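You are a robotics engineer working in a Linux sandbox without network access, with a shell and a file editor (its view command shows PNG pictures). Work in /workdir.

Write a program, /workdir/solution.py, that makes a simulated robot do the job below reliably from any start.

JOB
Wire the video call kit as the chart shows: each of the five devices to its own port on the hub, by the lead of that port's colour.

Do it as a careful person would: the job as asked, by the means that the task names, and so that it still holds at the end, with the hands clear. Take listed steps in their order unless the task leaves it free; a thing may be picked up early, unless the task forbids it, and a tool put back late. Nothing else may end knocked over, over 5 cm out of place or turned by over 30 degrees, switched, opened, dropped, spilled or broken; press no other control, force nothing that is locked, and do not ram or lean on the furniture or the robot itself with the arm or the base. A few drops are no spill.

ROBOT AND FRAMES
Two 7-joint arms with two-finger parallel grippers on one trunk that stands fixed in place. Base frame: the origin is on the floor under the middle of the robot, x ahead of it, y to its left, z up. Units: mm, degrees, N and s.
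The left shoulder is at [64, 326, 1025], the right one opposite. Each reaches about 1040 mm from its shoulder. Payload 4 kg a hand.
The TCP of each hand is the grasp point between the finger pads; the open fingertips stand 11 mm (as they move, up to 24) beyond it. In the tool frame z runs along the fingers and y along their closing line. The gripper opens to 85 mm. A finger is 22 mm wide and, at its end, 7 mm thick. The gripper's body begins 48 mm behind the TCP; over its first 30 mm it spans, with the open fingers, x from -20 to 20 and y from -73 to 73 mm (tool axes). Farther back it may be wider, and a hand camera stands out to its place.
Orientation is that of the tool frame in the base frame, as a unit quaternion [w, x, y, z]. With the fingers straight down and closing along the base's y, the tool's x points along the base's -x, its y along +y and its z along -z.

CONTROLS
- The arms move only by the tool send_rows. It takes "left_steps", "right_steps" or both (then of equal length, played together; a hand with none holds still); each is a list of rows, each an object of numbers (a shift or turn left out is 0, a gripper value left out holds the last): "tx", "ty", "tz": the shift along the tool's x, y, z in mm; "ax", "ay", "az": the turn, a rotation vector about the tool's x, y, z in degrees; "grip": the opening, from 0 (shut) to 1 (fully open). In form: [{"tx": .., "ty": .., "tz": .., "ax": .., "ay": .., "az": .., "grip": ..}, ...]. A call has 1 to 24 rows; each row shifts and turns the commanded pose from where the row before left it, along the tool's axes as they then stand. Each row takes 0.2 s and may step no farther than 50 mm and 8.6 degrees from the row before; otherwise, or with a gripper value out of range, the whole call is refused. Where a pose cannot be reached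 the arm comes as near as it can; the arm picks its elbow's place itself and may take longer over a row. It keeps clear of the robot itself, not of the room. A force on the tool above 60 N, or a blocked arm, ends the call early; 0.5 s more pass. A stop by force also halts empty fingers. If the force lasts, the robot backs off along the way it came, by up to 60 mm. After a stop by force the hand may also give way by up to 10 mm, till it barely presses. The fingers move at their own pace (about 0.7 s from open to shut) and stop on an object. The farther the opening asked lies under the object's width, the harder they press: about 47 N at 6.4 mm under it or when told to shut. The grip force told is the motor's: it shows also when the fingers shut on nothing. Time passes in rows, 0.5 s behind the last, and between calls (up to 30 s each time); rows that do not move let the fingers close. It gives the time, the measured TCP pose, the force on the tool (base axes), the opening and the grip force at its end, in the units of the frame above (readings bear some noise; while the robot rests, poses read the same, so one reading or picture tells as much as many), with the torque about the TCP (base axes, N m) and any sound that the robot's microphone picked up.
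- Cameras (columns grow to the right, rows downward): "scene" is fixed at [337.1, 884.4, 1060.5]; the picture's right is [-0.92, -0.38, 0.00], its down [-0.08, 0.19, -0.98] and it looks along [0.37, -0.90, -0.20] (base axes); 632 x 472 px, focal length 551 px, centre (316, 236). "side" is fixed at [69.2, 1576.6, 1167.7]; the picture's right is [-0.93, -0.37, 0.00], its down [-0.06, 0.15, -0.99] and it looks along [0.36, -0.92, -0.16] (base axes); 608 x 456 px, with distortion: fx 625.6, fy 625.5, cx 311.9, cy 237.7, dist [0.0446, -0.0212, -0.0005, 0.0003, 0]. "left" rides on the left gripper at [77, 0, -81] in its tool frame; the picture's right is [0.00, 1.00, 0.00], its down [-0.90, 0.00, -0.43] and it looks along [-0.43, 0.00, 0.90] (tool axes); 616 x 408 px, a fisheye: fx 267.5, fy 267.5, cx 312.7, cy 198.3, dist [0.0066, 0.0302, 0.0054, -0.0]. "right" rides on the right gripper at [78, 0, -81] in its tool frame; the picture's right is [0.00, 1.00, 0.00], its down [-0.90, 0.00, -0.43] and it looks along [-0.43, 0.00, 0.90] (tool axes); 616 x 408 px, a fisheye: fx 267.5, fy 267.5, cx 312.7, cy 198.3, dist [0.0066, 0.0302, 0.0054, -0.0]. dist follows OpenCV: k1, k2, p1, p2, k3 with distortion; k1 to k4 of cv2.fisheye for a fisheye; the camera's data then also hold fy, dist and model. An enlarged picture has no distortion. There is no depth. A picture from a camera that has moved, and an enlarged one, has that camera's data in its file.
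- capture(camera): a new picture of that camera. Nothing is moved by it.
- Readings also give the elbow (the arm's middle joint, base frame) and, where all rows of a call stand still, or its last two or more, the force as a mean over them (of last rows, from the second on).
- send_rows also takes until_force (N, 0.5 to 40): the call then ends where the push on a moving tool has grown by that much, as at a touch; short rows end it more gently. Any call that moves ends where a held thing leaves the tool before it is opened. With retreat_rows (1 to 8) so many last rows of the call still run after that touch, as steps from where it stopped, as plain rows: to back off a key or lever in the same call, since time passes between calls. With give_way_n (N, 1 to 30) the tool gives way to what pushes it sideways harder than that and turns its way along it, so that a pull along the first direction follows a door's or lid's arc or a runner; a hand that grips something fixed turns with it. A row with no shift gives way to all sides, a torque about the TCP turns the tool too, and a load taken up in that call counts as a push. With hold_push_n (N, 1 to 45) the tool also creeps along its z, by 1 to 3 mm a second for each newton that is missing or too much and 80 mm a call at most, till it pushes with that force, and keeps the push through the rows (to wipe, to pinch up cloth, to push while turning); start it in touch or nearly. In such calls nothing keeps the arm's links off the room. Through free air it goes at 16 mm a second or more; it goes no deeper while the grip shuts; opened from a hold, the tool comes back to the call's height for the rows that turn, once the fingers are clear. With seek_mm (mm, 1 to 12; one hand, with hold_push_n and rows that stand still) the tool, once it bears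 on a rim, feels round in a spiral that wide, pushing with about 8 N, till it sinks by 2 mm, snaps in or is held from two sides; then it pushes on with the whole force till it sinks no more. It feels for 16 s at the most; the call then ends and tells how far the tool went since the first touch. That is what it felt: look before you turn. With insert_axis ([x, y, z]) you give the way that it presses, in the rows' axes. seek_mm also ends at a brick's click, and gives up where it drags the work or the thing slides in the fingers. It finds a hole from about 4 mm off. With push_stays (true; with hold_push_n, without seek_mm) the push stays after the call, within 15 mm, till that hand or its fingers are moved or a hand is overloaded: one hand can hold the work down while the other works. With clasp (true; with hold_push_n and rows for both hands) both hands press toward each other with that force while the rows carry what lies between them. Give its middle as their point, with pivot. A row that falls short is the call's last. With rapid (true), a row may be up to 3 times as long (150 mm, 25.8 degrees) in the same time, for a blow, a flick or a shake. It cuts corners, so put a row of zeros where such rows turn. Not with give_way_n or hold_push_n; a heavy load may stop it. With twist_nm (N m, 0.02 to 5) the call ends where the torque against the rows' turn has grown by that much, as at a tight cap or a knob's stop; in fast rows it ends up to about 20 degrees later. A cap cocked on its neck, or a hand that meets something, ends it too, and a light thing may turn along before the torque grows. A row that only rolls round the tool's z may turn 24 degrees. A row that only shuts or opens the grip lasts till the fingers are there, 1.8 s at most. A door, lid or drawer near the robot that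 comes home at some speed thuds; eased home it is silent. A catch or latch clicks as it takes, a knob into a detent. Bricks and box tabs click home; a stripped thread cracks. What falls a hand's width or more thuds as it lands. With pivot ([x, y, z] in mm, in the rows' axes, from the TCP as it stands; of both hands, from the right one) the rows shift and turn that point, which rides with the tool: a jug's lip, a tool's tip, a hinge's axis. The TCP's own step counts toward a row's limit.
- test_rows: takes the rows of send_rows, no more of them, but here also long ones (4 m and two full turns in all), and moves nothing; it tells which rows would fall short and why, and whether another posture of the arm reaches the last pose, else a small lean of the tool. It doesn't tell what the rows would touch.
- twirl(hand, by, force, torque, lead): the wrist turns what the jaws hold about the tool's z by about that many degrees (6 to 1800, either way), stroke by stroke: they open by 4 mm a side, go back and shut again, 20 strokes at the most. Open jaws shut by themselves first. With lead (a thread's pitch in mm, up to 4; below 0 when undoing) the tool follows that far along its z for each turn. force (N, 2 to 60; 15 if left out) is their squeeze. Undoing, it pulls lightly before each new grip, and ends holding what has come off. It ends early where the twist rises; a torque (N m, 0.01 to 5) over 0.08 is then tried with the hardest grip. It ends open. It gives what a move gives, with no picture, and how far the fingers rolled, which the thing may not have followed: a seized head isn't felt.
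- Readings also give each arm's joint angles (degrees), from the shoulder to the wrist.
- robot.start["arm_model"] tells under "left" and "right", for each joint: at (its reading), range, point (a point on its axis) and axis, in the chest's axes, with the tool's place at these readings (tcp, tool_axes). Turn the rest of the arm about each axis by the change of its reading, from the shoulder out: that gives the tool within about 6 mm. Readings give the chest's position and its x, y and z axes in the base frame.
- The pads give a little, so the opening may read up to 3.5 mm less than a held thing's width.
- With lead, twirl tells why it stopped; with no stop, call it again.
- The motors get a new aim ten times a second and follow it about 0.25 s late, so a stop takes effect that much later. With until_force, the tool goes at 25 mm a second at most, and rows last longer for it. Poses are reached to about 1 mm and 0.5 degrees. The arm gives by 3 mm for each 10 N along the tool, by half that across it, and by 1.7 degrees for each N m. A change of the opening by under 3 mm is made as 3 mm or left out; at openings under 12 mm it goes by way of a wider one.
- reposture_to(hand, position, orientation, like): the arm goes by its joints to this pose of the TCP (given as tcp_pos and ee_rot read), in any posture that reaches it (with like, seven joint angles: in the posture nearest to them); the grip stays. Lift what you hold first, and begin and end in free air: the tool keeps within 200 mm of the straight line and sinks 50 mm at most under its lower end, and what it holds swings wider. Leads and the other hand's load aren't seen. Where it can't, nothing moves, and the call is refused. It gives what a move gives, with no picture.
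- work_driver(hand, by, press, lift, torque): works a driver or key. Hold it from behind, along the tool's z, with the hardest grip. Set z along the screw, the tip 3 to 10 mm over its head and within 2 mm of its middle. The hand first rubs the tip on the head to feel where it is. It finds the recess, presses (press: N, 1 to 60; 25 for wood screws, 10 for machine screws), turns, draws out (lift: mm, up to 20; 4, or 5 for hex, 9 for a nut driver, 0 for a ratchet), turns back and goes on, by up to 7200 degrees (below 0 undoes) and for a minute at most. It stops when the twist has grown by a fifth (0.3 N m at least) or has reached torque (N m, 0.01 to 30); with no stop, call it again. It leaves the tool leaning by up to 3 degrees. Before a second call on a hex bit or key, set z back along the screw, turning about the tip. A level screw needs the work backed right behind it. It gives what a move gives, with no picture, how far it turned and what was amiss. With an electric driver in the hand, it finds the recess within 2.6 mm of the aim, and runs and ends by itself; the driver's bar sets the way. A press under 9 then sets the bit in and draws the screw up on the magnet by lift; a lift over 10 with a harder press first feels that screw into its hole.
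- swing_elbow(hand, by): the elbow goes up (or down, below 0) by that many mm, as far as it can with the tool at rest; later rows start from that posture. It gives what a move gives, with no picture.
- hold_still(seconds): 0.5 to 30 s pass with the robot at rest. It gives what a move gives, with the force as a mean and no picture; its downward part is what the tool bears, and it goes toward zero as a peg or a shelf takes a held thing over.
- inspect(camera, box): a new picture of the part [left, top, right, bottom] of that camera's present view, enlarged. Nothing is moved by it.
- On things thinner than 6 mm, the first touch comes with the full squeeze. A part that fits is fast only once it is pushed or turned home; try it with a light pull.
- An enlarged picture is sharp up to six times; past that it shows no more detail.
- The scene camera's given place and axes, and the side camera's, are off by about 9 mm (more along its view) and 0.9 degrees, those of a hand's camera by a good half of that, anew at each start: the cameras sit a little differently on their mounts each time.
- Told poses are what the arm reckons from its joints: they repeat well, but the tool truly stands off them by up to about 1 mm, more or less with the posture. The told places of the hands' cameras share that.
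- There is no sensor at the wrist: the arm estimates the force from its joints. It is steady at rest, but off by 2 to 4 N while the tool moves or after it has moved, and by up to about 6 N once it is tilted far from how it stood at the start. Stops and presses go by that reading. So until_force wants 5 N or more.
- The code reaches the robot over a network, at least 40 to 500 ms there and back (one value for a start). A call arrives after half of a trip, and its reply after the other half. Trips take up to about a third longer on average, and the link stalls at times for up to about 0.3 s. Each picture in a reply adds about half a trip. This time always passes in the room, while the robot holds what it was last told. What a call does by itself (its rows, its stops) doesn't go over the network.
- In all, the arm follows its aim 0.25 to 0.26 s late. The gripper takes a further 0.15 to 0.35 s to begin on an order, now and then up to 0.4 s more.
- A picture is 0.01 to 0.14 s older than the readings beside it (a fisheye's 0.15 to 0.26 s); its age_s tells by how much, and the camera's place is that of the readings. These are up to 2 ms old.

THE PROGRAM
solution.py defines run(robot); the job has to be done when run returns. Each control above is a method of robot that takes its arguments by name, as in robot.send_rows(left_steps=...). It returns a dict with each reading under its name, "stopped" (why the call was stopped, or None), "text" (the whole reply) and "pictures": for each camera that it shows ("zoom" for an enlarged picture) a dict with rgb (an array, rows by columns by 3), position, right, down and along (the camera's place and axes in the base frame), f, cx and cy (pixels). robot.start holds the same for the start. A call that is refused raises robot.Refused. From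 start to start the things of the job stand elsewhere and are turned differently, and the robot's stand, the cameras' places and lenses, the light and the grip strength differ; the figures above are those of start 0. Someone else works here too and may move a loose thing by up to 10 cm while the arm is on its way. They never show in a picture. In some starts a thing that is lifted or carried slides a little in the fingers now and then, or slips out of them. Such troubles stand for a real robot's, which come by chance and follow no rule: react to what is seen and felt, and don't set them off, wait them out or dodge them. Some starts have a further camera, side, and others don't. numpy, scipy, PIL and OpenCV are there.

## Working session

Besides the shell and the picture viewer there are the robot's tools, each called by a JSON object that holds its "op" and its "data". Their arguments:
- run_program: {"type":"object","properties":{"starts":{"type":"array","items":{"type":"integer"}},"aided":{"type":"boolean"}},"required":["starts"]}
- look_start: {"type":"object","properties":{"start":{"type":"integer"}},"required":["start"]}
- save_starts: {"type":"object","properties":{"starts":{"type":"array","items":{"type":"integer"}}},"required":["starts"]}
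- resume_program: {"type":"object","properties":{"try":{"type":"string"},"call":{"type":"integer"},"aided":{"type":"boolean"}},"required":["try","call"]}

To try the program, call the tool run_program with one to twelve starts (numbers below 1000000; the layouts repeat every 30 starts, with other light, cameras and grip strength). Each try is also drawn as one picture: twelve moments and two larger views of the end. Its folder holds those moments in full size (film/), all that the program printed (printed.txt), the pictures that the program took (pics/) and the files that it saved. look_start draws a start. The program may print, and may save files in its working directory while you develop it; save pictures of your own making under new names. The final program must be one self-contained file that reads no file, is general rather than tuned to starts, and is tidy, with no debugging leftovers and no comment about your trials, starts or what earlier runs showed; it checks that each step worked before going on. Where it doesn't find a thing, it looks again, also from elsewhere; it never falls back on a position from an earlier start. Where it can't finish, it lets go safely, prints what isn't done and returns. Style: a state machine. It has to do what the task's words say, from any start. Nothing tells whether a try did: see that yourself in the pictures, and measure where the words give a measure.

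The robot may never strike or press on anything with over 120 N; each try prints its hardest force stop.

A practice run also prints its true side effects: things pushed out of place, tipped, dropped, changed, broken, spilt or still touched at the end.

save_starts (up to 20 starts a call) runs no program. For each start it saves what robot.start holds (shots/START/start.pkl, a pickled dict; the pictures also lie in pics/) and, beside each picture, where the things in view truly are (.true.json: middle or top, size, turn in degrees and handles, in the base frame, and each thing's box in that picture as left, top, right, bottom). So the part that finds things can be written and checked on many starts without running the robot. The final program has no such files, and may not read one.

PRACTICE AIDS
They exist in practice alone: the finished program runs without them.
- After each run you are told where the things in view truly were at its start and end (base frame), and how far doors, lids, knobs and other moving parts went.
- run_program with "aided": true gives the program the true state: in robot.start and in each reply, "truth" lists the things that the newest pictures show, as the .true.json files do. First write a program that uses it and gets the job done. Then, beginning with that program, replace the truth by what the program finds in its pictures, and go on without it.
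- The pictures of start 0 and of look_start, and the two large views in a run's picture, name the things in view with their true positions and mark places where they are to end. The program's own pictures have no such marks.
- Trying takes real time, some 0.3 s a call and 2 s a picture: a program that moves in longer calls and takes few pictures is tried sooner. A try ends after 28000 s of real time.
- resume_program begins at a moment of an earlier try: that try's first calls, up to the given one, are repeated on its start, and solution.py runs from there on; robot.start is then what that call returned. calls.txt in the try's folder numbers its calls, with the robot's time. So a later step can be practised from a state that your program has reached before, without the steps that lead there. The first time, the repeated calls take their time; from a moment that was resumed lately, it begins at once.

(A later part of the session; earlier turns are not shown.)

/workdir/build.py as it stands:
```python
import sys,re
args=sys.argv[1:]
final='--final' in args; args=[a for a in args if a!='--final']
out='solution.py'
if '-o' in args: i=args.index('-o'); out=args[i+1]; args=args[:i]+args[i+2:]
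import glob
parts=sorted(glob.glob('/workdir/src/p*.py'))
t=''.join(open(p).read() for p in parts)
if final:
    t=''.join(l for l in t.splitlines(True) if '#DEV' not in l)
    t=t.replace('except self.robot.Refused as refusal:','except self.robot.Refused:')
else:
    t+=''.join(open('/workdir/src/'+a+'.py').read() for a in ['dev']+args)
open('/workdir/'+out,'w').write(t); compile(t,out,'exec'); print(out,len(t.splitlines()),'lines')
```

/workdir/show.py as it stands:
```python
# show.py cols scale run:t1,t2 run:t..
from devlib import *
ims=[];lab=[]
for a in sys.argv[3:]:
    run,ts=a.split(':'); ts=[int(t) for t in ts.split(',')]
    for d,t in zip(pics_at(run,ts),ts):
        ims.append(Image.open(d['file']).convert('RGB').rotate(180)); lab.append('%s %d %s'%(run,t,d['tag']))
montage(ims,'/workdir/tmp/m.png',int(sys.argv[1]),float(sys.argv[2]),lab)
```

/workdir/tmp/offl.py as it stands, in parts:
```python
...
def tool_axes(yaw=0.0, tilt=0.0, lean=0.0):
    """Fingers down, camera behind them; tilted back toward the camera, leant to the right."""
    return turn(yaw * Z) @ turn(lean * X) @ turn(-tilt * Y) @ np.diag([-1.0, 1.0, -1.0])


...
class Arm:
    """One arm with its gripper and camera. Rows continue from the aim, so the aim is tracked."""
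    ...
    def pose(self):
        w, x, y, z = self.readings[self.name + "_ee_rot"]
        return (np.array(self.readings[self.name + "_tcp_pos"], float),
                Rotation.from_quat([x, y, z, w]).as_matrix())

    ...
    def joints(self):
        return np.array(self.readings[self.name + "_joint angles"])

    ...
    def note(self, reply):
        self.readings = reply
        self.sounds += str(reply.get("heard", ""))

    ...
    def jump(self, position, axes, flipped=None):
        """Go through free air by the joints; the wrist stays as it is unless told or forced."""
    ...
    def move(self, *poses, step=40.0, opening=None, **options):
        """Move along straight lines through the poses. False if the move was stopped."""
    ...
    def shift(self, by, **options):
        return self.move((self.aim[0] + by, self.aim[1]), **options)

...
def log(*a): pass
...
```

View /workdir/runs/019_start385/film.png

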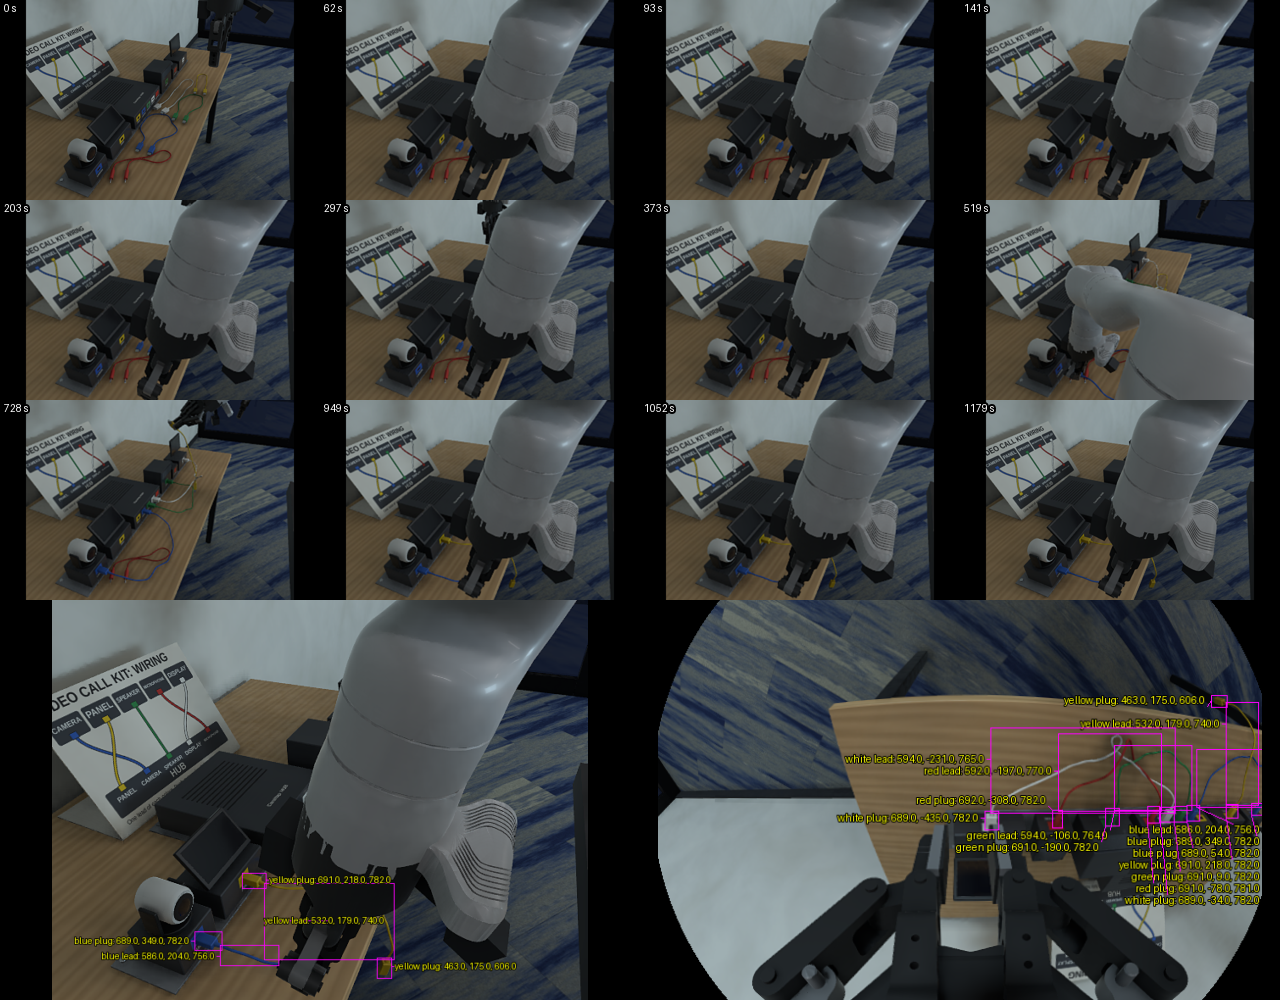

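```bash
cd /workdir && awk '$1>=1167 && $1<=1206' runs/019_start385/log.txt | grep -E '^ *[0-9]+ +\.' | cut -c1-215 | sed 's/  */ /g' | sed -n '1,5p;11,22p'; grep -n "93[0-9]\.[0-9]" runs/019_start385/calls.txt | cut -c1-300 | head -5; ./py show.py 4 0.5 019_start385:799,802,805,808,950,953,956,959
```

```text
 1167 . rows 2 r [661.1 -71.3 805.6] err [-0.1 -0. -0.6] 0.8 F [ 0.6 -0.5 1.3] w 12.0 t 920.0 J [-153 -51 -176 74 -175 -42 -28] 
 1169 . rows 2 r [664.5 -78.7 801.6] err [-0.3 -0.4 -1.1] 0.8 F [-0.3 0.3 1.8] w 12.0 t 921.0 J [-154 -52 -176 74 -175 -41 -27] 
 1170 . rows 1 r [665.3 -78.1 802.7] err [ 0.2 -0.2 -0.8] 1.4 F [-0.6 -0.2 1.2] w 12.0 t 921.8 J [-154 -52 -176 74 -175 -41 -27] 
 1172 . rows 1 r [664. -77.7 803. ] err [-0.7 0.4 -0.5] 2.0 F [ 0.4 -0.5 0.3] w 12.0 t 922.8 J [-154 -51 -176 75 -175 -40 -27] 
 1178 . rows 18 {'until_force': 8} r [675.6 -78. 803. ] err [-0. 0.1 -0.5] 1.9 F [ 3.2 -0.1 -0.9] w 12.0 t 925.6 J [-155 -53 -176 72 -175 -42 -26] stopped in row 11 (right hand): the force on the tool chan
 1189 . rows 7 r [678.3 -78.5 802.4] err [-27.1 2.8 0.1] 6.9 F [-15.3 -1.7 5.2] w 12.0 t 931.4 J [-155 -53 -176 72 -175 -42 -25] 
 1191 . rows 7 r [678.3 -78.2 801.9] err [-32.3 2.7 -0.8] 6.4 F [-16.2 -1.1 5.1] w 12.0 t 932.2 J [-155 -52 -176 73 -175 -40 -26] 
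 1193 . rows 6 r [679.2 -77.5 803.1] err [-36.8 3.6 -0.5] 7.4 F [-19. -1. 4.2] w 12.0 t 933.1 J [-155 -54 -176 69 -175 -45 -26] 
 1195 . rows 7 r [682.7 -78.4 802.2] err [-38.1 3. -0.8] 7.0 F [-16.7 -1. 4.2] w 12.0 t 933.9 J [-155 -53 -176 71 -175 -42 -25] ['heard: snap']
 1201 . rows 11 r [652.8 -77.7 802.1] err [-28.1 0.5 -0.4] 7.1 F [ 0.7 -0.9 0.3] w 12.0 t 936.7 J [-147 -52 -170 75 -172 -42 -32] ['heard: pop']
 1203 . rows 1 r [652.8 -77.6 802.2] err [-28.1 0.6 -0.3] 7.1 F [ 0.7 -0.9 0.7] w 21.2 t 937.9 J [-147 -52 -170 75 -172 -42 -32] 
 1204 . rows 5 r [635.8 -70. 859.4] err [-29.8 8.2 -1.1] 6.9 F [ 0.3 -0.8 -0.6] w 21.2 t 939.5 J [-145 -46 -169 75 -172 -48 -32] 
 1206 . rows 6 r [ 563.9 -48.1 1035.6] err [-36.1 30.1 -4.4] 6.9 F [ 0.7 -0.9 0.7] w 21.2 t 941.5 J [-139 -31 -169 70 -171 -69 -34] 
457:457 930.6 s send_rows
458:458 931.4 s send_rows
459:459 932.2 s send_rows
460:460 933.1 s send_rows
461:461 933.9 s send_rows
```

View /workdir/tmp/m.png

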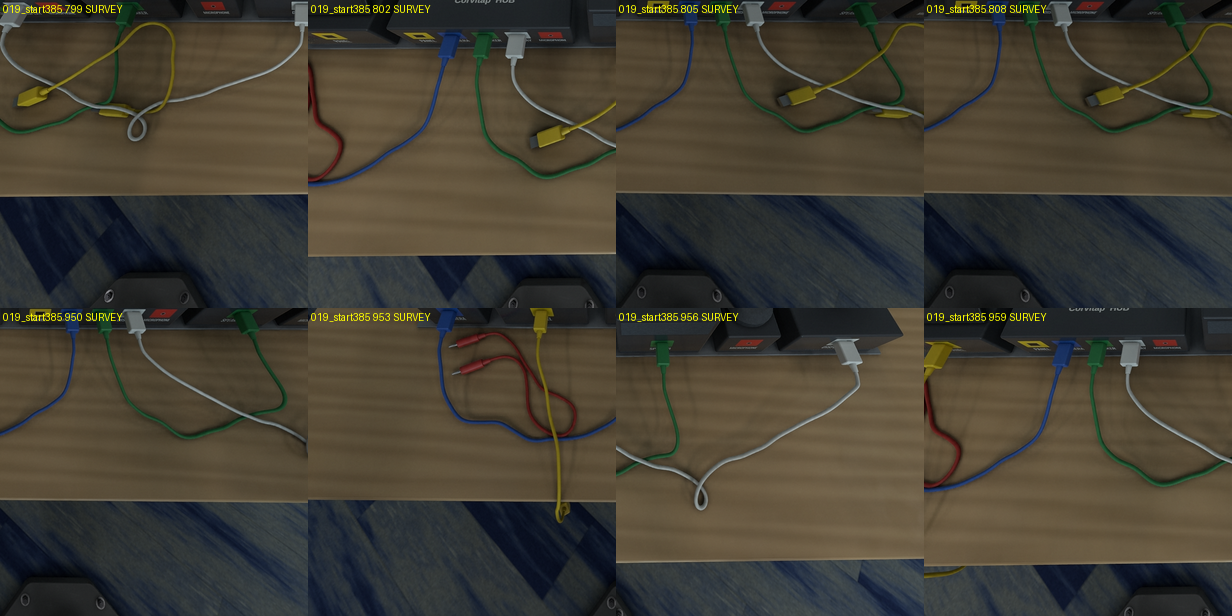

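```bash
cd /workdir && cat > solution.py <<'EOF'
def run(robot):
    print(robot.start["arm_model"]["right"]["range"])
    for i in range(4):
        r=robot.send_rows(right_steps=[{"tx":-40}]*4)
        print(i,{k:v for k,v in r.items() if k not in("pictures","text") and not k.startswith(("left","chest"))})
        print([l for l in r["text"].splitlines() if not l.startswith(("left","chest","right_"))])
    r=robot.send_rows(right_steps=[{"tx":10}]*2)
    print(r["right_tcp_pos"])
    assert False
EOF
./py - <<'EOF'
import glob,re,numpy as np
for f in sorted(glob.glob('/workdir/runs/019*/log.txt')):
    J=None;out=[];lag=[]
    for l in open(f):
        m=re.search(r'J \[([^]]*)\]',l)
        if m:
            J=np.array(m[1].split(),int)
            e=np.array(re.search(r'err \[([^]]*)\]',l)[1].split(),float); F=np.array(re.search(r'F \[([^]]*)\]',l)[1].split(),float)
            if np.linalg.norm(e)>5+np.linalg.norm(F)/0.9: lag.append((int(l.split()[0]),int(np.linalg.norm(e))))
        if '== ENTER' in l and (J[1]<5 or np.abs(J).max()>168): out.append(J.tolist())
    print(f[23:26],out,lag[:6])
EOF
```

```text
374 [[-144, -54, -164, 69, -9, 44, 158]] []
375 [[-149, -51, -165, 76, -9, 40, 163], [152, -62, 121, 81, 53, 57, 143]] []
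376 [[-150, -51, -167, 76, -6, 39, 161], [158, -62, 124, 80, 59, 61, 135]] []
377 [[-133, -69, -176, 37, -166, -55, -53]] [(1331, 248), (1333, 562), (1334, 550), (1337, 599), (1352, 583), (1361, 597)]
378 [] []
379 [[-155, -49, -169, 81, -6, 36, 166]] []
380 [] []
381 [[-147, -58, -162, 59, -14, 57, 163], [-127, -69, -168, 40, -164, -53, -57]] [(654, 34), (1811, 8), (1819, 8), (1822, 8), (1823, 8)]
382 [[159, -61, 126, 80, 57, 59, 137], [-150, -56, -163, 65, -14, 54, 167], [-132, -63, -169, 51, -166, -51, -51]] []
383 [[-155, -50, -169, 80, -6, 37, 166], [-128, -68, -153, 42, -20, 47, 139], [-124, -72, -136, 40, -37, 50, 146], [-123, -74, -133, 35, -36, 54, 143]] []
384 [[-144, -55, -163, 69, -10, 45, 159]] []
385 [[-153, -51, -176, 74, -175, -42, -28]] [(1186, 18), (1188, 22), (1189, 27), (1191, 32), (1193, 36), (1195, 38)]
```

{"op": "run_program", "data": {"starts": [0], "aided": true}}

```text
start 0: the program crashed; ended at 6 s after 5 calls; force stops 0; side effects: none; picture: runs/020_start0/film.png
truly, at the start (base frame, mm): blue lead middle [642.0, 183.0, 742.0]; blue plug middle [645.0, 305.0, 745.0], turned -7.0 degrees; blue plug middle [689.0, 299.0, 745.0], turned -8.0 degrees; yellow lead middle [606.0, -246.0, 744.0]; yellow plug middle [540.0, -161.0, 747.0], turned 28.0 degrees; yellow plug middle [577.0, -143.0, 747.0], turned 24.0 degrees; green lead middle [547.0, -9.0, 743.0]; green plug middle [568.0, 108.0, 747.0], turned -21.0 degrees; green plug middle [609.0, 93.0, 747.0], turned -21.0 degrees; red lead middle [543.0, 193.0, 743.0]; red plug middle [551.0, 314.0, 746.0], turned -6.0 degrees; red plug middle [595.0, 309.0, 746.0], turned -6.0 degrees; white lead middle [652.0, -173.0, 743.0]; white plug middle [641.0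, -6.0, 746.0], turned -6.0 degrees; white plug middle [682.0, -24.0, 746.0], turned 0.0 degrees
truly, at the end (base frame, mm): blue lead middle [642.0, 183.0, 742.0]; blue plug middle [645.0, 305.0, 745.0], turned -7.0 degrees; blue plug middle [689.0, 299.0, 745.0], turned -8.0 degrees; yellow lead middle [606.0, -246.0, 744.0]; yellow plug middle [540.0, -161.0, 747.0], turned 28.0 degrees; yellow plug middle [577.0, -143.0, 747.0], turned 24.0 degrees; green lead middle [547.0, -9.0, 743.0]; green plug middle [568.0, 108.0, 747.0], turned -21.0 degrees; green plug middle [609.0, 93.0, 747.0], turned -21.0 degrees; red lead middle [543.0, 193.0, 743.0]; red plug middle [551.0, 314.0, 746.0], turned -6.0 degrees; red plug middle [595.0, 309.0, 746.0], turned -6.0 degrees; white lead middle [652.0, -173.0, 743.0]; white plug middle [641.0, -6.0, 746.0], turned -6.0 degrees; white plug middle [682.0, -24.0, 746.0], turned 0.0 degrees
1.0, 49.0], 'yaw': -8.0, 'tilt': 90, 'foot_top_z': [740.0, 751.0]}, {'name': 'yellow lead', 'centre': [606.0, -246.0, 744.0], 'corners': [[621.0, -311.0, 745.0], [649.0, -294.0, 746.0], [587.0, -166.0, 747.0], [552.0, -183.0, 747.0]], 'top_z': 747.0}, {'name': 'yellow plug', 'centre': [540.0, -161.0, 747.0], 'size': [16.0, 14.0, 53.0], 'yaw': 28.0, 'tilt': 90, 'foot_top_z': [740.0, 754.0]}, {'name': 'yellow plug', 'centre': [577.0, -143.0, 747.0], 'size': [16.0, 14.0, 53.0], 'yaw': 24.0, 'tilt': 90, 'foot_top_z': [740.0, 754.0]}, {'name': 'green lead', 'centre': [547.0, -9.0, 743.0], 'corners': [[534.0, -90.0, 742.0], [600.0, 70.0, 747.0], [559.0, 86.0, 747.0], [503.0, -78.0, 742.0]], 'top_z': 747.0}, {'name': 'green plug', 'centre': [568.0, 108.0, 747.0], 'size': [16.0, 14.0, 53.0], 'yaw': -21.0, 'tilt': 90, 'foot_top_z': [740.0, 754.0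]}, {'name': 'green plug', 'centre': [609.0, 93.0, 747.0], 'size': [16.0, 14.0, 53.0], 'yaw': -21.0, 'tilt': 90, 'foot_top_z': [740.0, 754.0]}, {'name': 'red lead', 'centre': [543.0, 193.0, 743.0], 'corners': [[537.0, 109.0, 742.0], [592.0, 284.0, 746.0], [548.0, 289.0, 746.0], [505.0, 120.0, 742.0]], 'top_z': 746.0}, {'name': 'red plug', 'centre': [551.0, 314.0, 746.0], 'size': [12.0, 12.0, 54.0], 'yaw': -6.0, 'tilt': 90, 'foot_top_z': [740.0, 752.0]}, {'name': 'red plug', 'centre': [595.0, 309.0, 746.0], 'size': [12.0, 12.0, 54.0], 'yaw': -6.0, 'tilt': 90, 'foot_top_z': [740.0, 752.0]}, {'name': 'white lead', 'centre': [652.0, -173.0, 743.0], 'corners': [[658.0, -292.0, 742.0], [682.0, -46.0, 746.0], [638.0, -29.0, 746.0], [624.0, -288.0, 744.0]], 'top_z': 746.0}, {'name': 'white plug', 'centre': [641.0, -6.0, 746.0], 'size': [21.0, 12.0, 49.0], 'yaw': -6.0, 'tilt': 90, 'foot_top_z': [740.0, 752.0]}, {'name': 'white plug', 'centre': [682.0, -24.0, 746.0], 'size': [21.0, 12.0, 49.0], 'yaw': 0.0, 'tilt': 90, 'foot_top_z': [740.0, 752.0]}]}
['time: 5.2', 'right hand out of reach, approached as far as the arm can: row 1 (row 1: joint 6 at its end (1 is at the shoulder); short by 39.0 mm and 0.0 degrees)', "right joints allow a turn about the tool's z of: [340.0, -10.0]"]
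[637.7, -144.9, 1101.5]
Traceback (most recent call last):
  File "solution.py", line 9, in run
    assert False
           ^^^^^
AssertionError
```

```bash
cd /workdir && python3 build.py && sed "s/'truth': .*//" runs/020_start0/printed.txt | cut -c1-900; ./lg 019_start377 1282 1430; awk '$1>=1315 && $1<=1365' runs/019_start377/log.txt | grep -E '^ *[0-9]+ +\.' | sed 's/  */ /g' | cut -c1-330
```

```text
solution.py 1634 lines
[[-175.0, 175.0], [-126.0, 126.0], [-175.0, 175.0], [2.0, 145.0], [-175.0, 175.0], [-117.0, 117.0], [-175.0, 175.0]]
0 {'stopped': None, 'time': 1.4, 'right_tcp_pos': [594.8, -144.2, 1103.2], 'right_ee_rot': [-0.003, 0.0, 1.0, 0.001], 'right_ft_force': [-0.4, 1.4, -0.5], 'right_moment': [-0.18, -0.06, 0.07], 'right_grip_width': 85.2, 'right_grip_force': 0.1, 'right_joint angles': [9.2, 40.2, -28.0, 41.2, 17.8, 101.7, 152.4], 'right_elbow': [327.0, -293.1, 1348.0], "right joints allow a turn about the tool's z of": [350.0, -30.0], 
['time: 1.4', "right joints allow a turn about the tool's z of: [350.0, -30.0]"]
1 {'stopped': None, 'time': 3.5, 'right_tcp_pos': [655.1, -144.4, 1102.2], 'right_ee_rot': [0.0, 0.001, 1.0, 0.002], 'right_ft_force': [-0.4, 0.7, -1.2], 'right_moment': [0.11, -0.09, 0.0], 'right_grip_width': 85.2, 'right_grip_force': 0.0, 'right_joint angles': [16.8, 55.0, -4.6, 7.6, 4.0, 117.4, 162.4], 'right_elbow': [391.0, -236.1, 1265.9], 'right hand out of reach, approached as far as the arm can': 'row 2 (row 2: joint 6 at its end (1 is at the shoulder); short by 21.0 mm and 0.0 degrees)', "right joints allow a turn about the tool's z of": [340.0, -10.0], 
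['time: 3.5', 'right hand out of reach, approached as far as the arm can: row 2 (row 2: joint 6 at its end (1 is at the shoulder); short by 21.0 mm and 0.0 degrees)', "right joints allow a turn about the tool's z of: [340.0, -10.0]"]
2 {'stopped': None, 'time': 4.4, 'right_tcp_pos': [656.4, -145.1, 1102.4], 'right_ee_rot': [0.002, 0.001, 1.0, 0.003], 'right_ft_force': [-1.0, 0.3, -0.9], 'right_moment': [0.1, -0.2, 0.02], 'right_grip_width': 85.2, 'right_grip_force': 0.0, 'right_joint angles': [16.7, 55.0, -4.6, 7.5, 4.0, 117.2, 162.4], 'right_elbow': [392.2, -236.1, 1265.9], 'right hand out of reach, approached as far as the arm can': 'row 1 (row 1: joint 6 at its end (1 is at the shoulder); short by 38.0 mm and 0.0 degrees)', "right joints allow a turn about the tool's z of": [340.0, -10.0], 
['time: 4.4', 'right hand out of reach, approached as far as the arm can: row 1 (row 1: joint 6 at its end (1 is at the shoulder); short by 38.0 mm and 0.0 degrees)', "right joints allow a turn about the tool's z of: [340.0, -10.0]"]
3 {'stopped': None, 'time': 5.2, 'right_tcp_pos': [657.9, -144.6, 1101.9], 'right_ee_rot': [0.002, 0.001, 1.0, 0.003], 'right_ft_force': [-0.5, 0.0, -1.3], 'right_moment': [0.12, -0.1, 0.01], 'right_grip_width': 85.2, 'right_grip_force': 0.1, 'right_joint angles': [16.8, 56.2, -4.5, 4.9, 4.0, 118.6, 162.6], 'right_elbow': [396.1, -233.9, 1259.0], 'right hand out of reach, approached as far as the arm can': 'row 1 (row 1: joint 6 at its end (1 is at the shoulder); short by 39.0 mm and 0.0 degrees)', "right joints allow a turn about the tool's z of": [340.0, -10.0], 
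['time: 5.2', 'right hand out of reach, approached as far as the arm can: row 1 (row 1: joint 6 at its end (1 is at the shoulder); short by 39.0 mm and 0.0 degrees)', "right joints allow a turn about the tool's z of: [340.0, -10.0]"]
[637.7, -144.9, 1101.5]
Traceback (most recent call last):
  File "solution.py", line 9, in run
    assert False
           ^^^^^
AssertionError
 1282 plan wire r yellow flat [ 579. -389.] -> 198 [array([580., 258.])] grip 8.1 cost 42.9
 1291 close flat [ 580.4 -389.1 752.3] yaw 82.4 pitch -7.1 roll -17.7 [[1.0, 1.0], [0.85, 0.66]]
 1292 grip 28 [-1.8 0. 21.7] tilt 25 lean 7 cost 8.1
 1295 touch False short -0.3
 1297 width 16.1
 1298 held yellow [-0.7, -0.9, -0.0, 1.9, 0.1, -0.9] tip [-0.7 -1.4 -0.1] score 0.91 w 16.1
 1337 STOPPED None
 1337 == SET_DOWN
 1337 lay (array([580. , 247.6, 740.5]), 60, 0)
 1352 == LET_GO
 1399 == SURVEY
 1426 plan move r yellow flat [ 591. -301.] -> None [array([ 580., -376.]), -90, 0] grip 0.7 cost 55.2
 1320 . rows 24 {'until_force': 16} r [ 575.1 -404.7 1090.8] err [-1. -0.4 0.4] 0.4 F [-1.1 0.7 0.6] w 16.1 t 1111.7 J [ -91 32 -88 119 -154 -6 23] 
 1327 . rows 7 {'until_force': 16} r [ 583.7 -397.3 1187.2] err [-0.6 -0.3 0.4] 0.3 F [-2. 1. 0.8] w 16.1 t 1116.1 J [-115 12 -107 122 -156 8 -11] 
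 1331 . rows 24 r [ 583.4 -311.1 1187.1] err [ -0.9 -248.9 0.3] 0.3 F [-1.1 0. 1.7] w 16.1 t 1118.2 J [-172 6 -172 124 -176 9 -2] 
 1333 . rows 24 r [ 583.4 -303.7 1187.5] err [ -0.9 -562.2 12.7] 0.8 F [-0.8 1.8 1.9] w 16.1 t 1119.2 J [-175 6 -175 124 -176 8 -3] 
 1334 . rows 24 r [ 582.7 -302. 1173.7] err [ -39.8 -484.6 258.8] 27.5 F [-1.2 2.4 2.6] w 16.1 t 1120.1 J [-176 5 -176 126 -176 11 -3] 
 1337 . rows 9 r [ 593.5 -293.1 1144.3] err [ -36.9 -489.7 343. ] 36.9 F [-1.7 2.6 1.6] w 16.1 t 1121.7 J [-160 1 -161 120 -160 1 -21] 
 1352 . rows 20 {'until_force': 14} r [ 560.7 -254.7 1098.9] err [ -15.1 -492.9 312.4] 37.1 F [-2. -0.4 1.8] w 16.1 t 1131.2 J [ -72 36 -101 113 -125 -31 14] 
 1361 . rows 24 {'until_force': 6} r [ 603.9 -260.9 1041.5] err [ 28.1 -499.1 326.7] 37.1 F [-1.7 1.5 1.6] w 16.1 t 1136.6 J [ -61 38 -83 113 -116 -21 10] 
```

```bash
cd /workdir && cat > src/x_elbow.py <<'EOF'


def run(robot):
    arm = Arm(robot, "right", robot.start); left = Arm(robot, "left", robot.start)
    left.jump(np.array([450., 480, 1040]), tool_axes(0, 15))
    def show(t): print(t, arm.pose[0], arm.joints.round(), arm.readings["right_elbow"], [k for k in arm.readings if "hand" in k], [l for l in arm.readings["text"].splitlines() if "elbow" in l and not l.startswith(("left_", "right_"))])
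    def go(p, R, like):
        x, y, z, w = Rotation.from_matrix(R).as_quat().tolist()
        arm.note(robot.reposture_to(hand="right", position=list(p), orientation=[w, x, y, z], like=like)); arm.aim = arm.pose; show("go")
    def swing(by):
        arm.note(robot.swing_elbow(hand="right", by=by)); arm.aim = arm.pose; show("swing %d" % by)
    up = tool_axes(0, 70)
    for mode in (0, 1, 2):
        print("mode", mode)
        go([575, -405, 1090], up, [-91, 32, -88, 119, -154, -6, 23])
        arm.move((np.array([583., -397, 1187]), up), step=14); show("up")
        if mode == 1: swing(-100)
        if mode == 2: swing(-200)
        for y in (-250, -100, 50, 200):
            arm.move((np.array([583., y, 1187]), up), step=14); show("y%d" % y)
            if any("hand" in k for k in arm.readings):
                arm.aim = arm.pose; swing(-120)
        arm.move((np.array([640., 0, 900]), tool_axes(0, 15)), step=14); show("end")
        arm.aim = arm.pose
    go([640, -78, 830], tool_axes(0, 33), [-153, -51, -174, 74, -175, -42, -28])
    swing(-40); swing(-60)
    arm.shift(20 * X); show("x")
    assert False
EOF
python3 build.py x_elbow
```

```text
solution.py 1662 lines
```

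{"op": "run_program", "data": {"starts": [0]}}

```text
start 0: the program crashed; ended at 111 s after 31 calls; force stops 0; side effects: none; picture: runs/021_start0/film.png
truly, at the start (base frame, mm): blue lead middle [642.0, 183.0, 742.0]; blue plug middle [645.0, 305.0, 745.0], turned -7.0 degrees; blue plug middle [689.0, 299.0, 745.0], turned -8.0 degrees; yellow lead middle [606.0, -246.0, 744.0]; yellow plug middle [540.0, -161.0, 747.0], turned 28.0 degrees; yellow plug middle [577.0, -143.0, 747.0], turned 24.0 degrees; green lead middle [547.0, -9.0, 743.0]; green plug middle [568.0, 108.0, 747.0], turned -21.0 degrees; green plug middle [609.0, 93.0, 747.0], turned -21.0 degrees; red lead middle [543.0, 193.0, 743.0]; red plug middle [551.0, 314.0, 746.0], turned -6.0 degrees; red plug middle [595.0, 309.0, 746.0], turned -6.0 degrees; white lead middle [652.0, -173.0, 743.0]; white plug middle [641.0, -6.0, 746.0], turned -6.0 degrees; white plug middle [682.0, -24.0, 746.0], turned 0.0 degrees
truly, at the end (base frame, mm): blue lead middle [642.0, 183.0, 742.0]; blue plug middle [645.0, 305.0, 745.0], turned -7.0 degrees; blue plug middle [689.0, 299.0, 745.0], turned -8.0 degrees; yellow lead middle [606.0, -246.0, 744.0]; yellow plug middle [540.0, -161.0, 747.0], turned 28.0 degrees; yellow plug middle [577.0, -143.0, 747.0], turned 24.0 degrees; green lead middle [547.0, -9.0, 743.0]; green plug middle [568.0, 108.0, 747.0], turned -21.0 degrees; green plug middle [609.0, 93.0, 747.0], turned -21.0 degrees; red lead middle [543.0, 193.0, 743.0]; red plug middle [551.0, 314.0, 746.0], turned -6.0 degrees; red plug middle [595.0, 309.0, 746.0], turned -6.0 degrees; white lead middle [652.0, -173.0, 743.0]; white plug middle [641.0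, -6.0, 746.0], turned -6.0 degrees; white plug middle [682.0, -24.0, 746.0], turned 0.0 degrees
 582.2  -99.7 1185.6] [ -90.  -68.  -54.  110.  -95.   54. -140.] [49.0, 63.0, 1176.1] [] []
y50 [ 581.6   49.3 1185.4] [ -88.  -77.  -53.   90.  -82.   56. -173.] [34.8, 81.0, 1112.9] [] []
y200 [ 580.9   74.1 1185. ] [ -92.  -83.  -44.   87.  -89.   66. -175.] [66.7, 88.0, 1070.1] ['right hand out of reach, approached as far as the arm can'] []
swing -120 [ 581.4   74.3 1184.8] [ -93.  -84.  -42.   87.  -91.   68. -175.] [77.1, 88.9, 1061.0] ['right hand out of reach, approached as far as the arm can'] []
end [639.    1.3 899.5] [-121.  -79.  -73.   63.  -90.   95. -174.] [264.1, 30.9, 1097.0] [] []
mode 2
go [ 574.9 -404.7 1090.1] [ -54.    8.  -39.  135. -156.   32.  -10.] [89.1, -380.0, 1441.9] [] []
up [ 582.4 -398.4 1186.9] [ -58.   -5.  -37.  123. -112.   22.  -62.] [33.9, -300.9, 1443.9] [] []
swing -200 [ 582.9 -398.2 1187. ] [-139.  -58.  -51.  122. -113.  100.  -97.] [325.9, -89.1, 1245.0] [] []
y-250 [ 582.  -248.9 1187.3] [-115.  -69.  -42.  122. -109.   87. -118.] [222.2, 31.0, 1169.1] [] []
y-100 [ 582.4  -99.2 1188. ] [-102.  -81.  -38.  110. -103.   79. -145.] [142.0, 78.9, 1084.1] [] []
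y50 [ 582.4   50.1 1188.3] [ -98.  -87.  -35.   90.  -96.   76. -173.] [109.9, 87.2, 1042.2] [] []
y200 [ 581.8   66.6 1188. ] [ -93.  -83.  -43.   87.  -90.   68. -176.] [75.0, 88.0, 1069.0] ['right hand out of reach, approached as far as the arm can'] []
swing -120 [ 581.9   65.8 1187.8] [ -94.  -84.  -41.   87.  -91.   70. -176.] [82.2, 88.8, 1062.1] ['right hand out of reach, approached as far as the arm can'] []
end [642.3   0.7 900.2] [-121.  -80.  -71.   63.  -91.   96. -174.] [264.9, 31.0, 1092.1] [] []
go [639.9 -78.5 830.1] [-143.  -43. -167.   98. -145.  -12.  -62.] [280.9, -142.9, 1330.9] [] []
swing -40 [639.9 -78.3 829.8] [-139.  -44. -160.   98. -169.  -11.  -41.] [268.9, -122.2, 1326.0] ['right hand out of reach, approached as far as the arm can'] []
swing -60 [639.9 -78.5 830. ] [-139.  -44. -160.   98. -169.  -11.  -41.] [269.0, -122.9, 1326.0] ['right hand out of reach, approached as far as the arm can'] []
x [660.  -78.1 830.6] [-141.  -45. -162.   94. -168.  -13.  -40.] [283.1, -128.8, 1320.0] [] []
Traceback (most recent call last):
  File "solution.py", line 1662, in run
    assert False
           ^^^^^
AssertionError
```

```bash
cd /workdir && python3 build.py && head -20 runs/021_start0/printed.txt | sed "s/'right hand out of reach, approached as far as the arm can'/SHORT/; s/  */ /g"; ./py - <<'EOF'
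import glob,re,numpy as np
for f in sorted(glob.glob('/workdir/runs/019*/log.txt')):
    st=None
    for l in open(f):
        w=l.split()
        if len(w)>2 and w[1]=='==':
            if st=='CARRY' and len(Js)>5 and min(j[1] for j in Js)<12: print(f[23:26],w[0],hand,' '.join('%d,%d,%d'%tuple(j[:3]) for j in Js),' y %d->%d z%d'%(Ps[0][1],Ps[-1][1],max(p[2] for p in Ps)))
            st=w[2]; Js=[];Ps=[]
        m=re.search(r'J \[([^]]*)\]',l)
        if m:
            Js.append(np.array(m[1].split(),int)); m=re.search(r' ([lr]) \[([^]]*)\]',l); hand=m[1]; Ps.append(np.array(m[2].split(),float))
EOF
```

```text
solution.py 1634 lines
mode 0
go [ 575. -405.1 1090.6] [ -51. 8. -36. 135. -156. 33. -11.] [90.1, -377.9, 1442.1] [] []
up [ 583.4 -397.2 1186.6] [ -59. -5. -39. 123. -113. 22. -61.] [33.8, -300.9, 1444.0] [] []
y-250 [ 583.2 -249.8 1185.7] [ -70. -16. -71. 122. -144. 8. -50.] [10.1, -219.0, 1427.9] [] []
y-100 [ 583.1 -100. 1186.5] [ -75. -29. -90. 110. -152. -5. -61.] [-4.7, -129.9, 1389.1] [] []
y50 [ 583.4 49.4 1186.3] [ -82. -37. -108. 90. -151. -24. -71.] [11.0, -73.9, 1355.9] [] []
y200 [ 582.6 198.7 1186.7] [ -94. -47. -127. 59. -152. -46. -72.] [65.1, -17.9, 1307.1] [] []
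end [639.1 -0.8 899.4] [-146. -46. -174. 65. -176. -55. -32.] [303.9, -145.2, 1314.1] [] []
mode 1
go [ 575.2 -404.3 1090. ] [ -56. 9. -41. 135. -157. 32. -9.] [88.9, -383.8, 1441.2] [] []
up [ 582.8 -397.4 1187.2] [ -60. -5. -40. 122. -112. 22. -62.] [33.9, -299.1, 1444.0] [] []
swing -100 [ 582.7 -397.8 1187.5] [-123. -38. -63. 122. -106. 71. -86.] [198.9, -101.9, 1349.9] [] []
y-250 [ 582.5 -249.8 1186.5] [-101. -55. -54. 122. -105. 62. -109.] [118.9, 12.0, 1261.9] [] []
y-100 [ 582.2 -99.7 1185.6] [ -90. -68. -54. 110. -95. 54. -140.] [49.0, 63.0, 1176.1] [] []
y50 [ 581.6 49.3 1185.4] [ -88. -77. -53. 90. -82. 56. -173.] [34.8, 81.0, 1112.9] [] []
y200 [ 580.9 74.1 1185. ] [ -92. -83. -44. 87. -89. 66. -175.] [66.7, 88.0, 1070.1] [SHORT] []
swing -120 [ 581.4 74.3 1184.8] [ -93. -84. -42. 87. -91. 68. -175.] [77.1, 88.9, 1061.0] [SHORT] []
end [639. 1.3 899.5] [-121. -79. -73. 63. -90. 95. -174.] [264.1, 30.9, 1097.0] [] []
mode 2
go [ 574.9 -404.7 1090.1] [ -54. 8. -39. 135. -156. 32. -10.] [89.1, -380.0, 1441.9] [] []
374 884 r -8,32,-60 25,17,-43 34,20,-40 -1,-2,-28 -11,28,-26 -10,50,-23  y -14->-334 z1466
374 1190 l -65,29,-94 -90,47,-130 -70,-4,-110 -103,-49,-137 -104,-38,-140 -142,-52,-164  y 420->17 z1297
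375 686 l -37,27,-72 -87,36,-125 -83,-17,-115 -93,-42,-126 -129,-34,-157 -147,-49,-165  y 353->72 z1296
375 1354 l 55,55,-32 54,46,-27 19,8,-23 110,-14,105 148,-59,118 149,-62,119  y -213->251 z1185
376 486 r -26,28,-70 -7,8,-63 6,12,-60 -11,3,-49 -21,33,-47 -19,52,-41  y -82->-285 z1464
376 761 l -56,25,-78 -96,46,-127 -84,3,-126 -89,-26,-126 -142,-38,-165 -148,-49,-167  y 457->71 z1296
377 374 r -7,32,-60 22,19,-47 30,22,-44 5,8,-38 -20,28,-40 -21,49,-35  y -26->-333 z1466
377 1337 r -91,32,-88 -115,12,-107 -172,6,-172 -175,6,-175 -176,5,-176 -160,1,-161  y -404->-293 z1187
377 1570 r -42,20,-73 -97,24,-111 -88,-21,-123 -101,-52,-146 -127,-55,-174 -132,-64,-176  y -349->196 z1186
378 210 r -9,35,-66 30,20,-44 40,25,-40 11,8,-36 -13,27,-35 -14,47,-30  y 11->-333 z1465
378 1164 l -60,33,-82 -90,47,-120 -52,3,-87 43,43,-54 14,44,-61 5,68,-64  y 484->22 z1295
379 927 r -23,16,-65 8,12,-59 20,16,-56 -2,8,-53 -24,34,-55 -24,55,-50  y -56->-238 z1468
379 1229 l -76,33,-99 -89,47,-124 -66,-5,-97 -94,-40,-125 -116,-30,-144 -154,-47,-169  y 455->123 z1298
380 1127 r 7,36,-58 -4,14,-68 -5,12,-68 45,-15,42 32,1,7 35,42,-4 33,59,-10  y -88->18 z1464
381 557 r -30,27,-73 -31,6,-79 -15,9,-72 22,24,-61 -23,22,-68 -32,56,-58 -30,58,-56  y -122->-334 z1467
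381 1250 l -51,27,-74 -92,42,-118 -78,-6,-106 -93,-36,-124 -132,-36,-158 -145,-56,-162  y 457->23 z1296
382 637 l -62,27,-76 -96,48,-121 -91,7,-126 -100,-35,-141 -110,-31,-144 -148,-53,-163  y 509->69 z1295
382 1616 r -49,32,-80 -88,3,-124 -88,-2,-122 -105,11,-138 -116,-25,-150 -128,-61,-168  y -166->117 z1462
383 686 l -81,30,-97 -94,45,-122 -79,1,-116 -98,-38,-135 -112,-30,-143 -153,-47,-168  y 466->119 z1295
383 1802 l 20,40,-56 7,16,-68 5,15,-72 -69,-11,-102 -110,-37,-144 -123,-65,-152  y 51->-228 z1469
384 699 l -58,27,-79 -96,46,-126 -85,4,-127 -101,-40,-142 -100,-38,-138 -142,-53,-163  y 462->17 z1297
385 378 r -23,32,-67 12,15,-50 24,19,-46 -13,-4,-32 -31,20,-30 -27,43,-19  y -60->-438 z1467
385 1154 r 28,34,-41 50,30,-30 16,-9,-13 3,-9,6 -150,-26,-169 -153,-48,-176  y 122->-80 z1296
```

```bash
cd /workdir && awk '$1>=837 && $1<=915' runs/019_start385/log.txt | grep -vE 'pic' | sed 's/  */ /g; s/J \[[^]]*\]//' | cut -c1-150; ./py show.py 4 0.5 019_start385:838,913 019_start383:1370,1374,1388,1392 019_start382:1262,1266; ./lg 019_start383 1380 1425; ./lg 019_start382 1254 1298
```

```text
 837 . rows 1 l [589.1 -88.6 772.4] err [0.4 0.1 0.7] 0.2 F [0.7 0.4 0.1] w 16.0 t 714.0  
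 837 width 16.0
 839 held yellow [-1.4, 0.7, 0.0, -0.5, 0.0, -1.3] tip [-1.4 0.1 0. ] score 0.00 w 16.0
 839 wide yellow [-2.5, -0.4, -3.8, 1.3, -3.9, -0.2] tip [-2.5 -0.5 -1.9] score 1.00 w 16.0
 839 == CARRY
 871 . rows 24 {'until_force': 16} l [ 615. -87.2 1093. ] err [-0.4 0.5 -0.3] 0.1 F [0.6 1.9 1.2] w 16.0 t 727.8  
 884 . rows 7 {'until_force': 16} l [ 626.6 -88.8 1188.5] err [-0.9 -0.1 -0.3] 0.3 F [0.8 2.3 1.3] w 16.0 t 732.3  
 899 . rows 24 l [ 627.5 161.7 1101.7] err [0.1 0.9 0.4] 0.2 F [-0.5 1.4 2.2] w 16.0 t 737.7  
 910 . rows 24 l [634.1 219.6 827.7] err [-0.6 0.8 1.5] 0.3 F [0.7 1.6 0.9] w 16.0 t 743.7  
 912 . rows 2 l [641.7 219.9 802.1] err [-0.5 1.1 0.9] 0.3 F [-0.1 1.1 1.2] w 16.0 t 744.7  
 912 == AIM
 913 . rows 1 l [641.4 220.3 802.6] err [-0.8 1.5 1.4] 0.3 F [-0.1 1.2 1.2] w 16.0 t 745.5  
 914 held yellow [0.4, 0.1, -0.1, 0.2, 0.0, 0.4] tip [ 0.4 0.3 -0.1] score 1.00 w 16.0
 914 wide yellow [1.5, 0.2, -1.1, 0.3, -1.3, 0.6] tip [ 1.5 0.5 -0.5] score 1.00 w 16.0
 1380 plan pull r white cord [591. -74.] -> None [array([ 579., -174.]), array([0., 1.]), 166] grip 0.0 cost 55.9
 1396 == SURVEY
 1424 plan pull r white cord [590. -79.] -> None [array([ 579., -179.]), array([0., 1.]), 172] grip 0.0 cost 64.3
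 1254 plan pull r white cord [ 643. -187.] -> None [array([ 580., -112.]), array([0., 1.]), 214] grip 3.5 cost 44.1
 1260 grip 16 [-0. 0. 23.9] tilt 0 lean -7 cost 3.5
 1263 touch True short -0.6
 1265 width 0.3
 1269 == SURVEY
 1298 plan pull r white cord [ 643. -187.] -> None [array([ 580., -112.]), array([0., 1.]), 214] grip 3.5 cost 52.2
```

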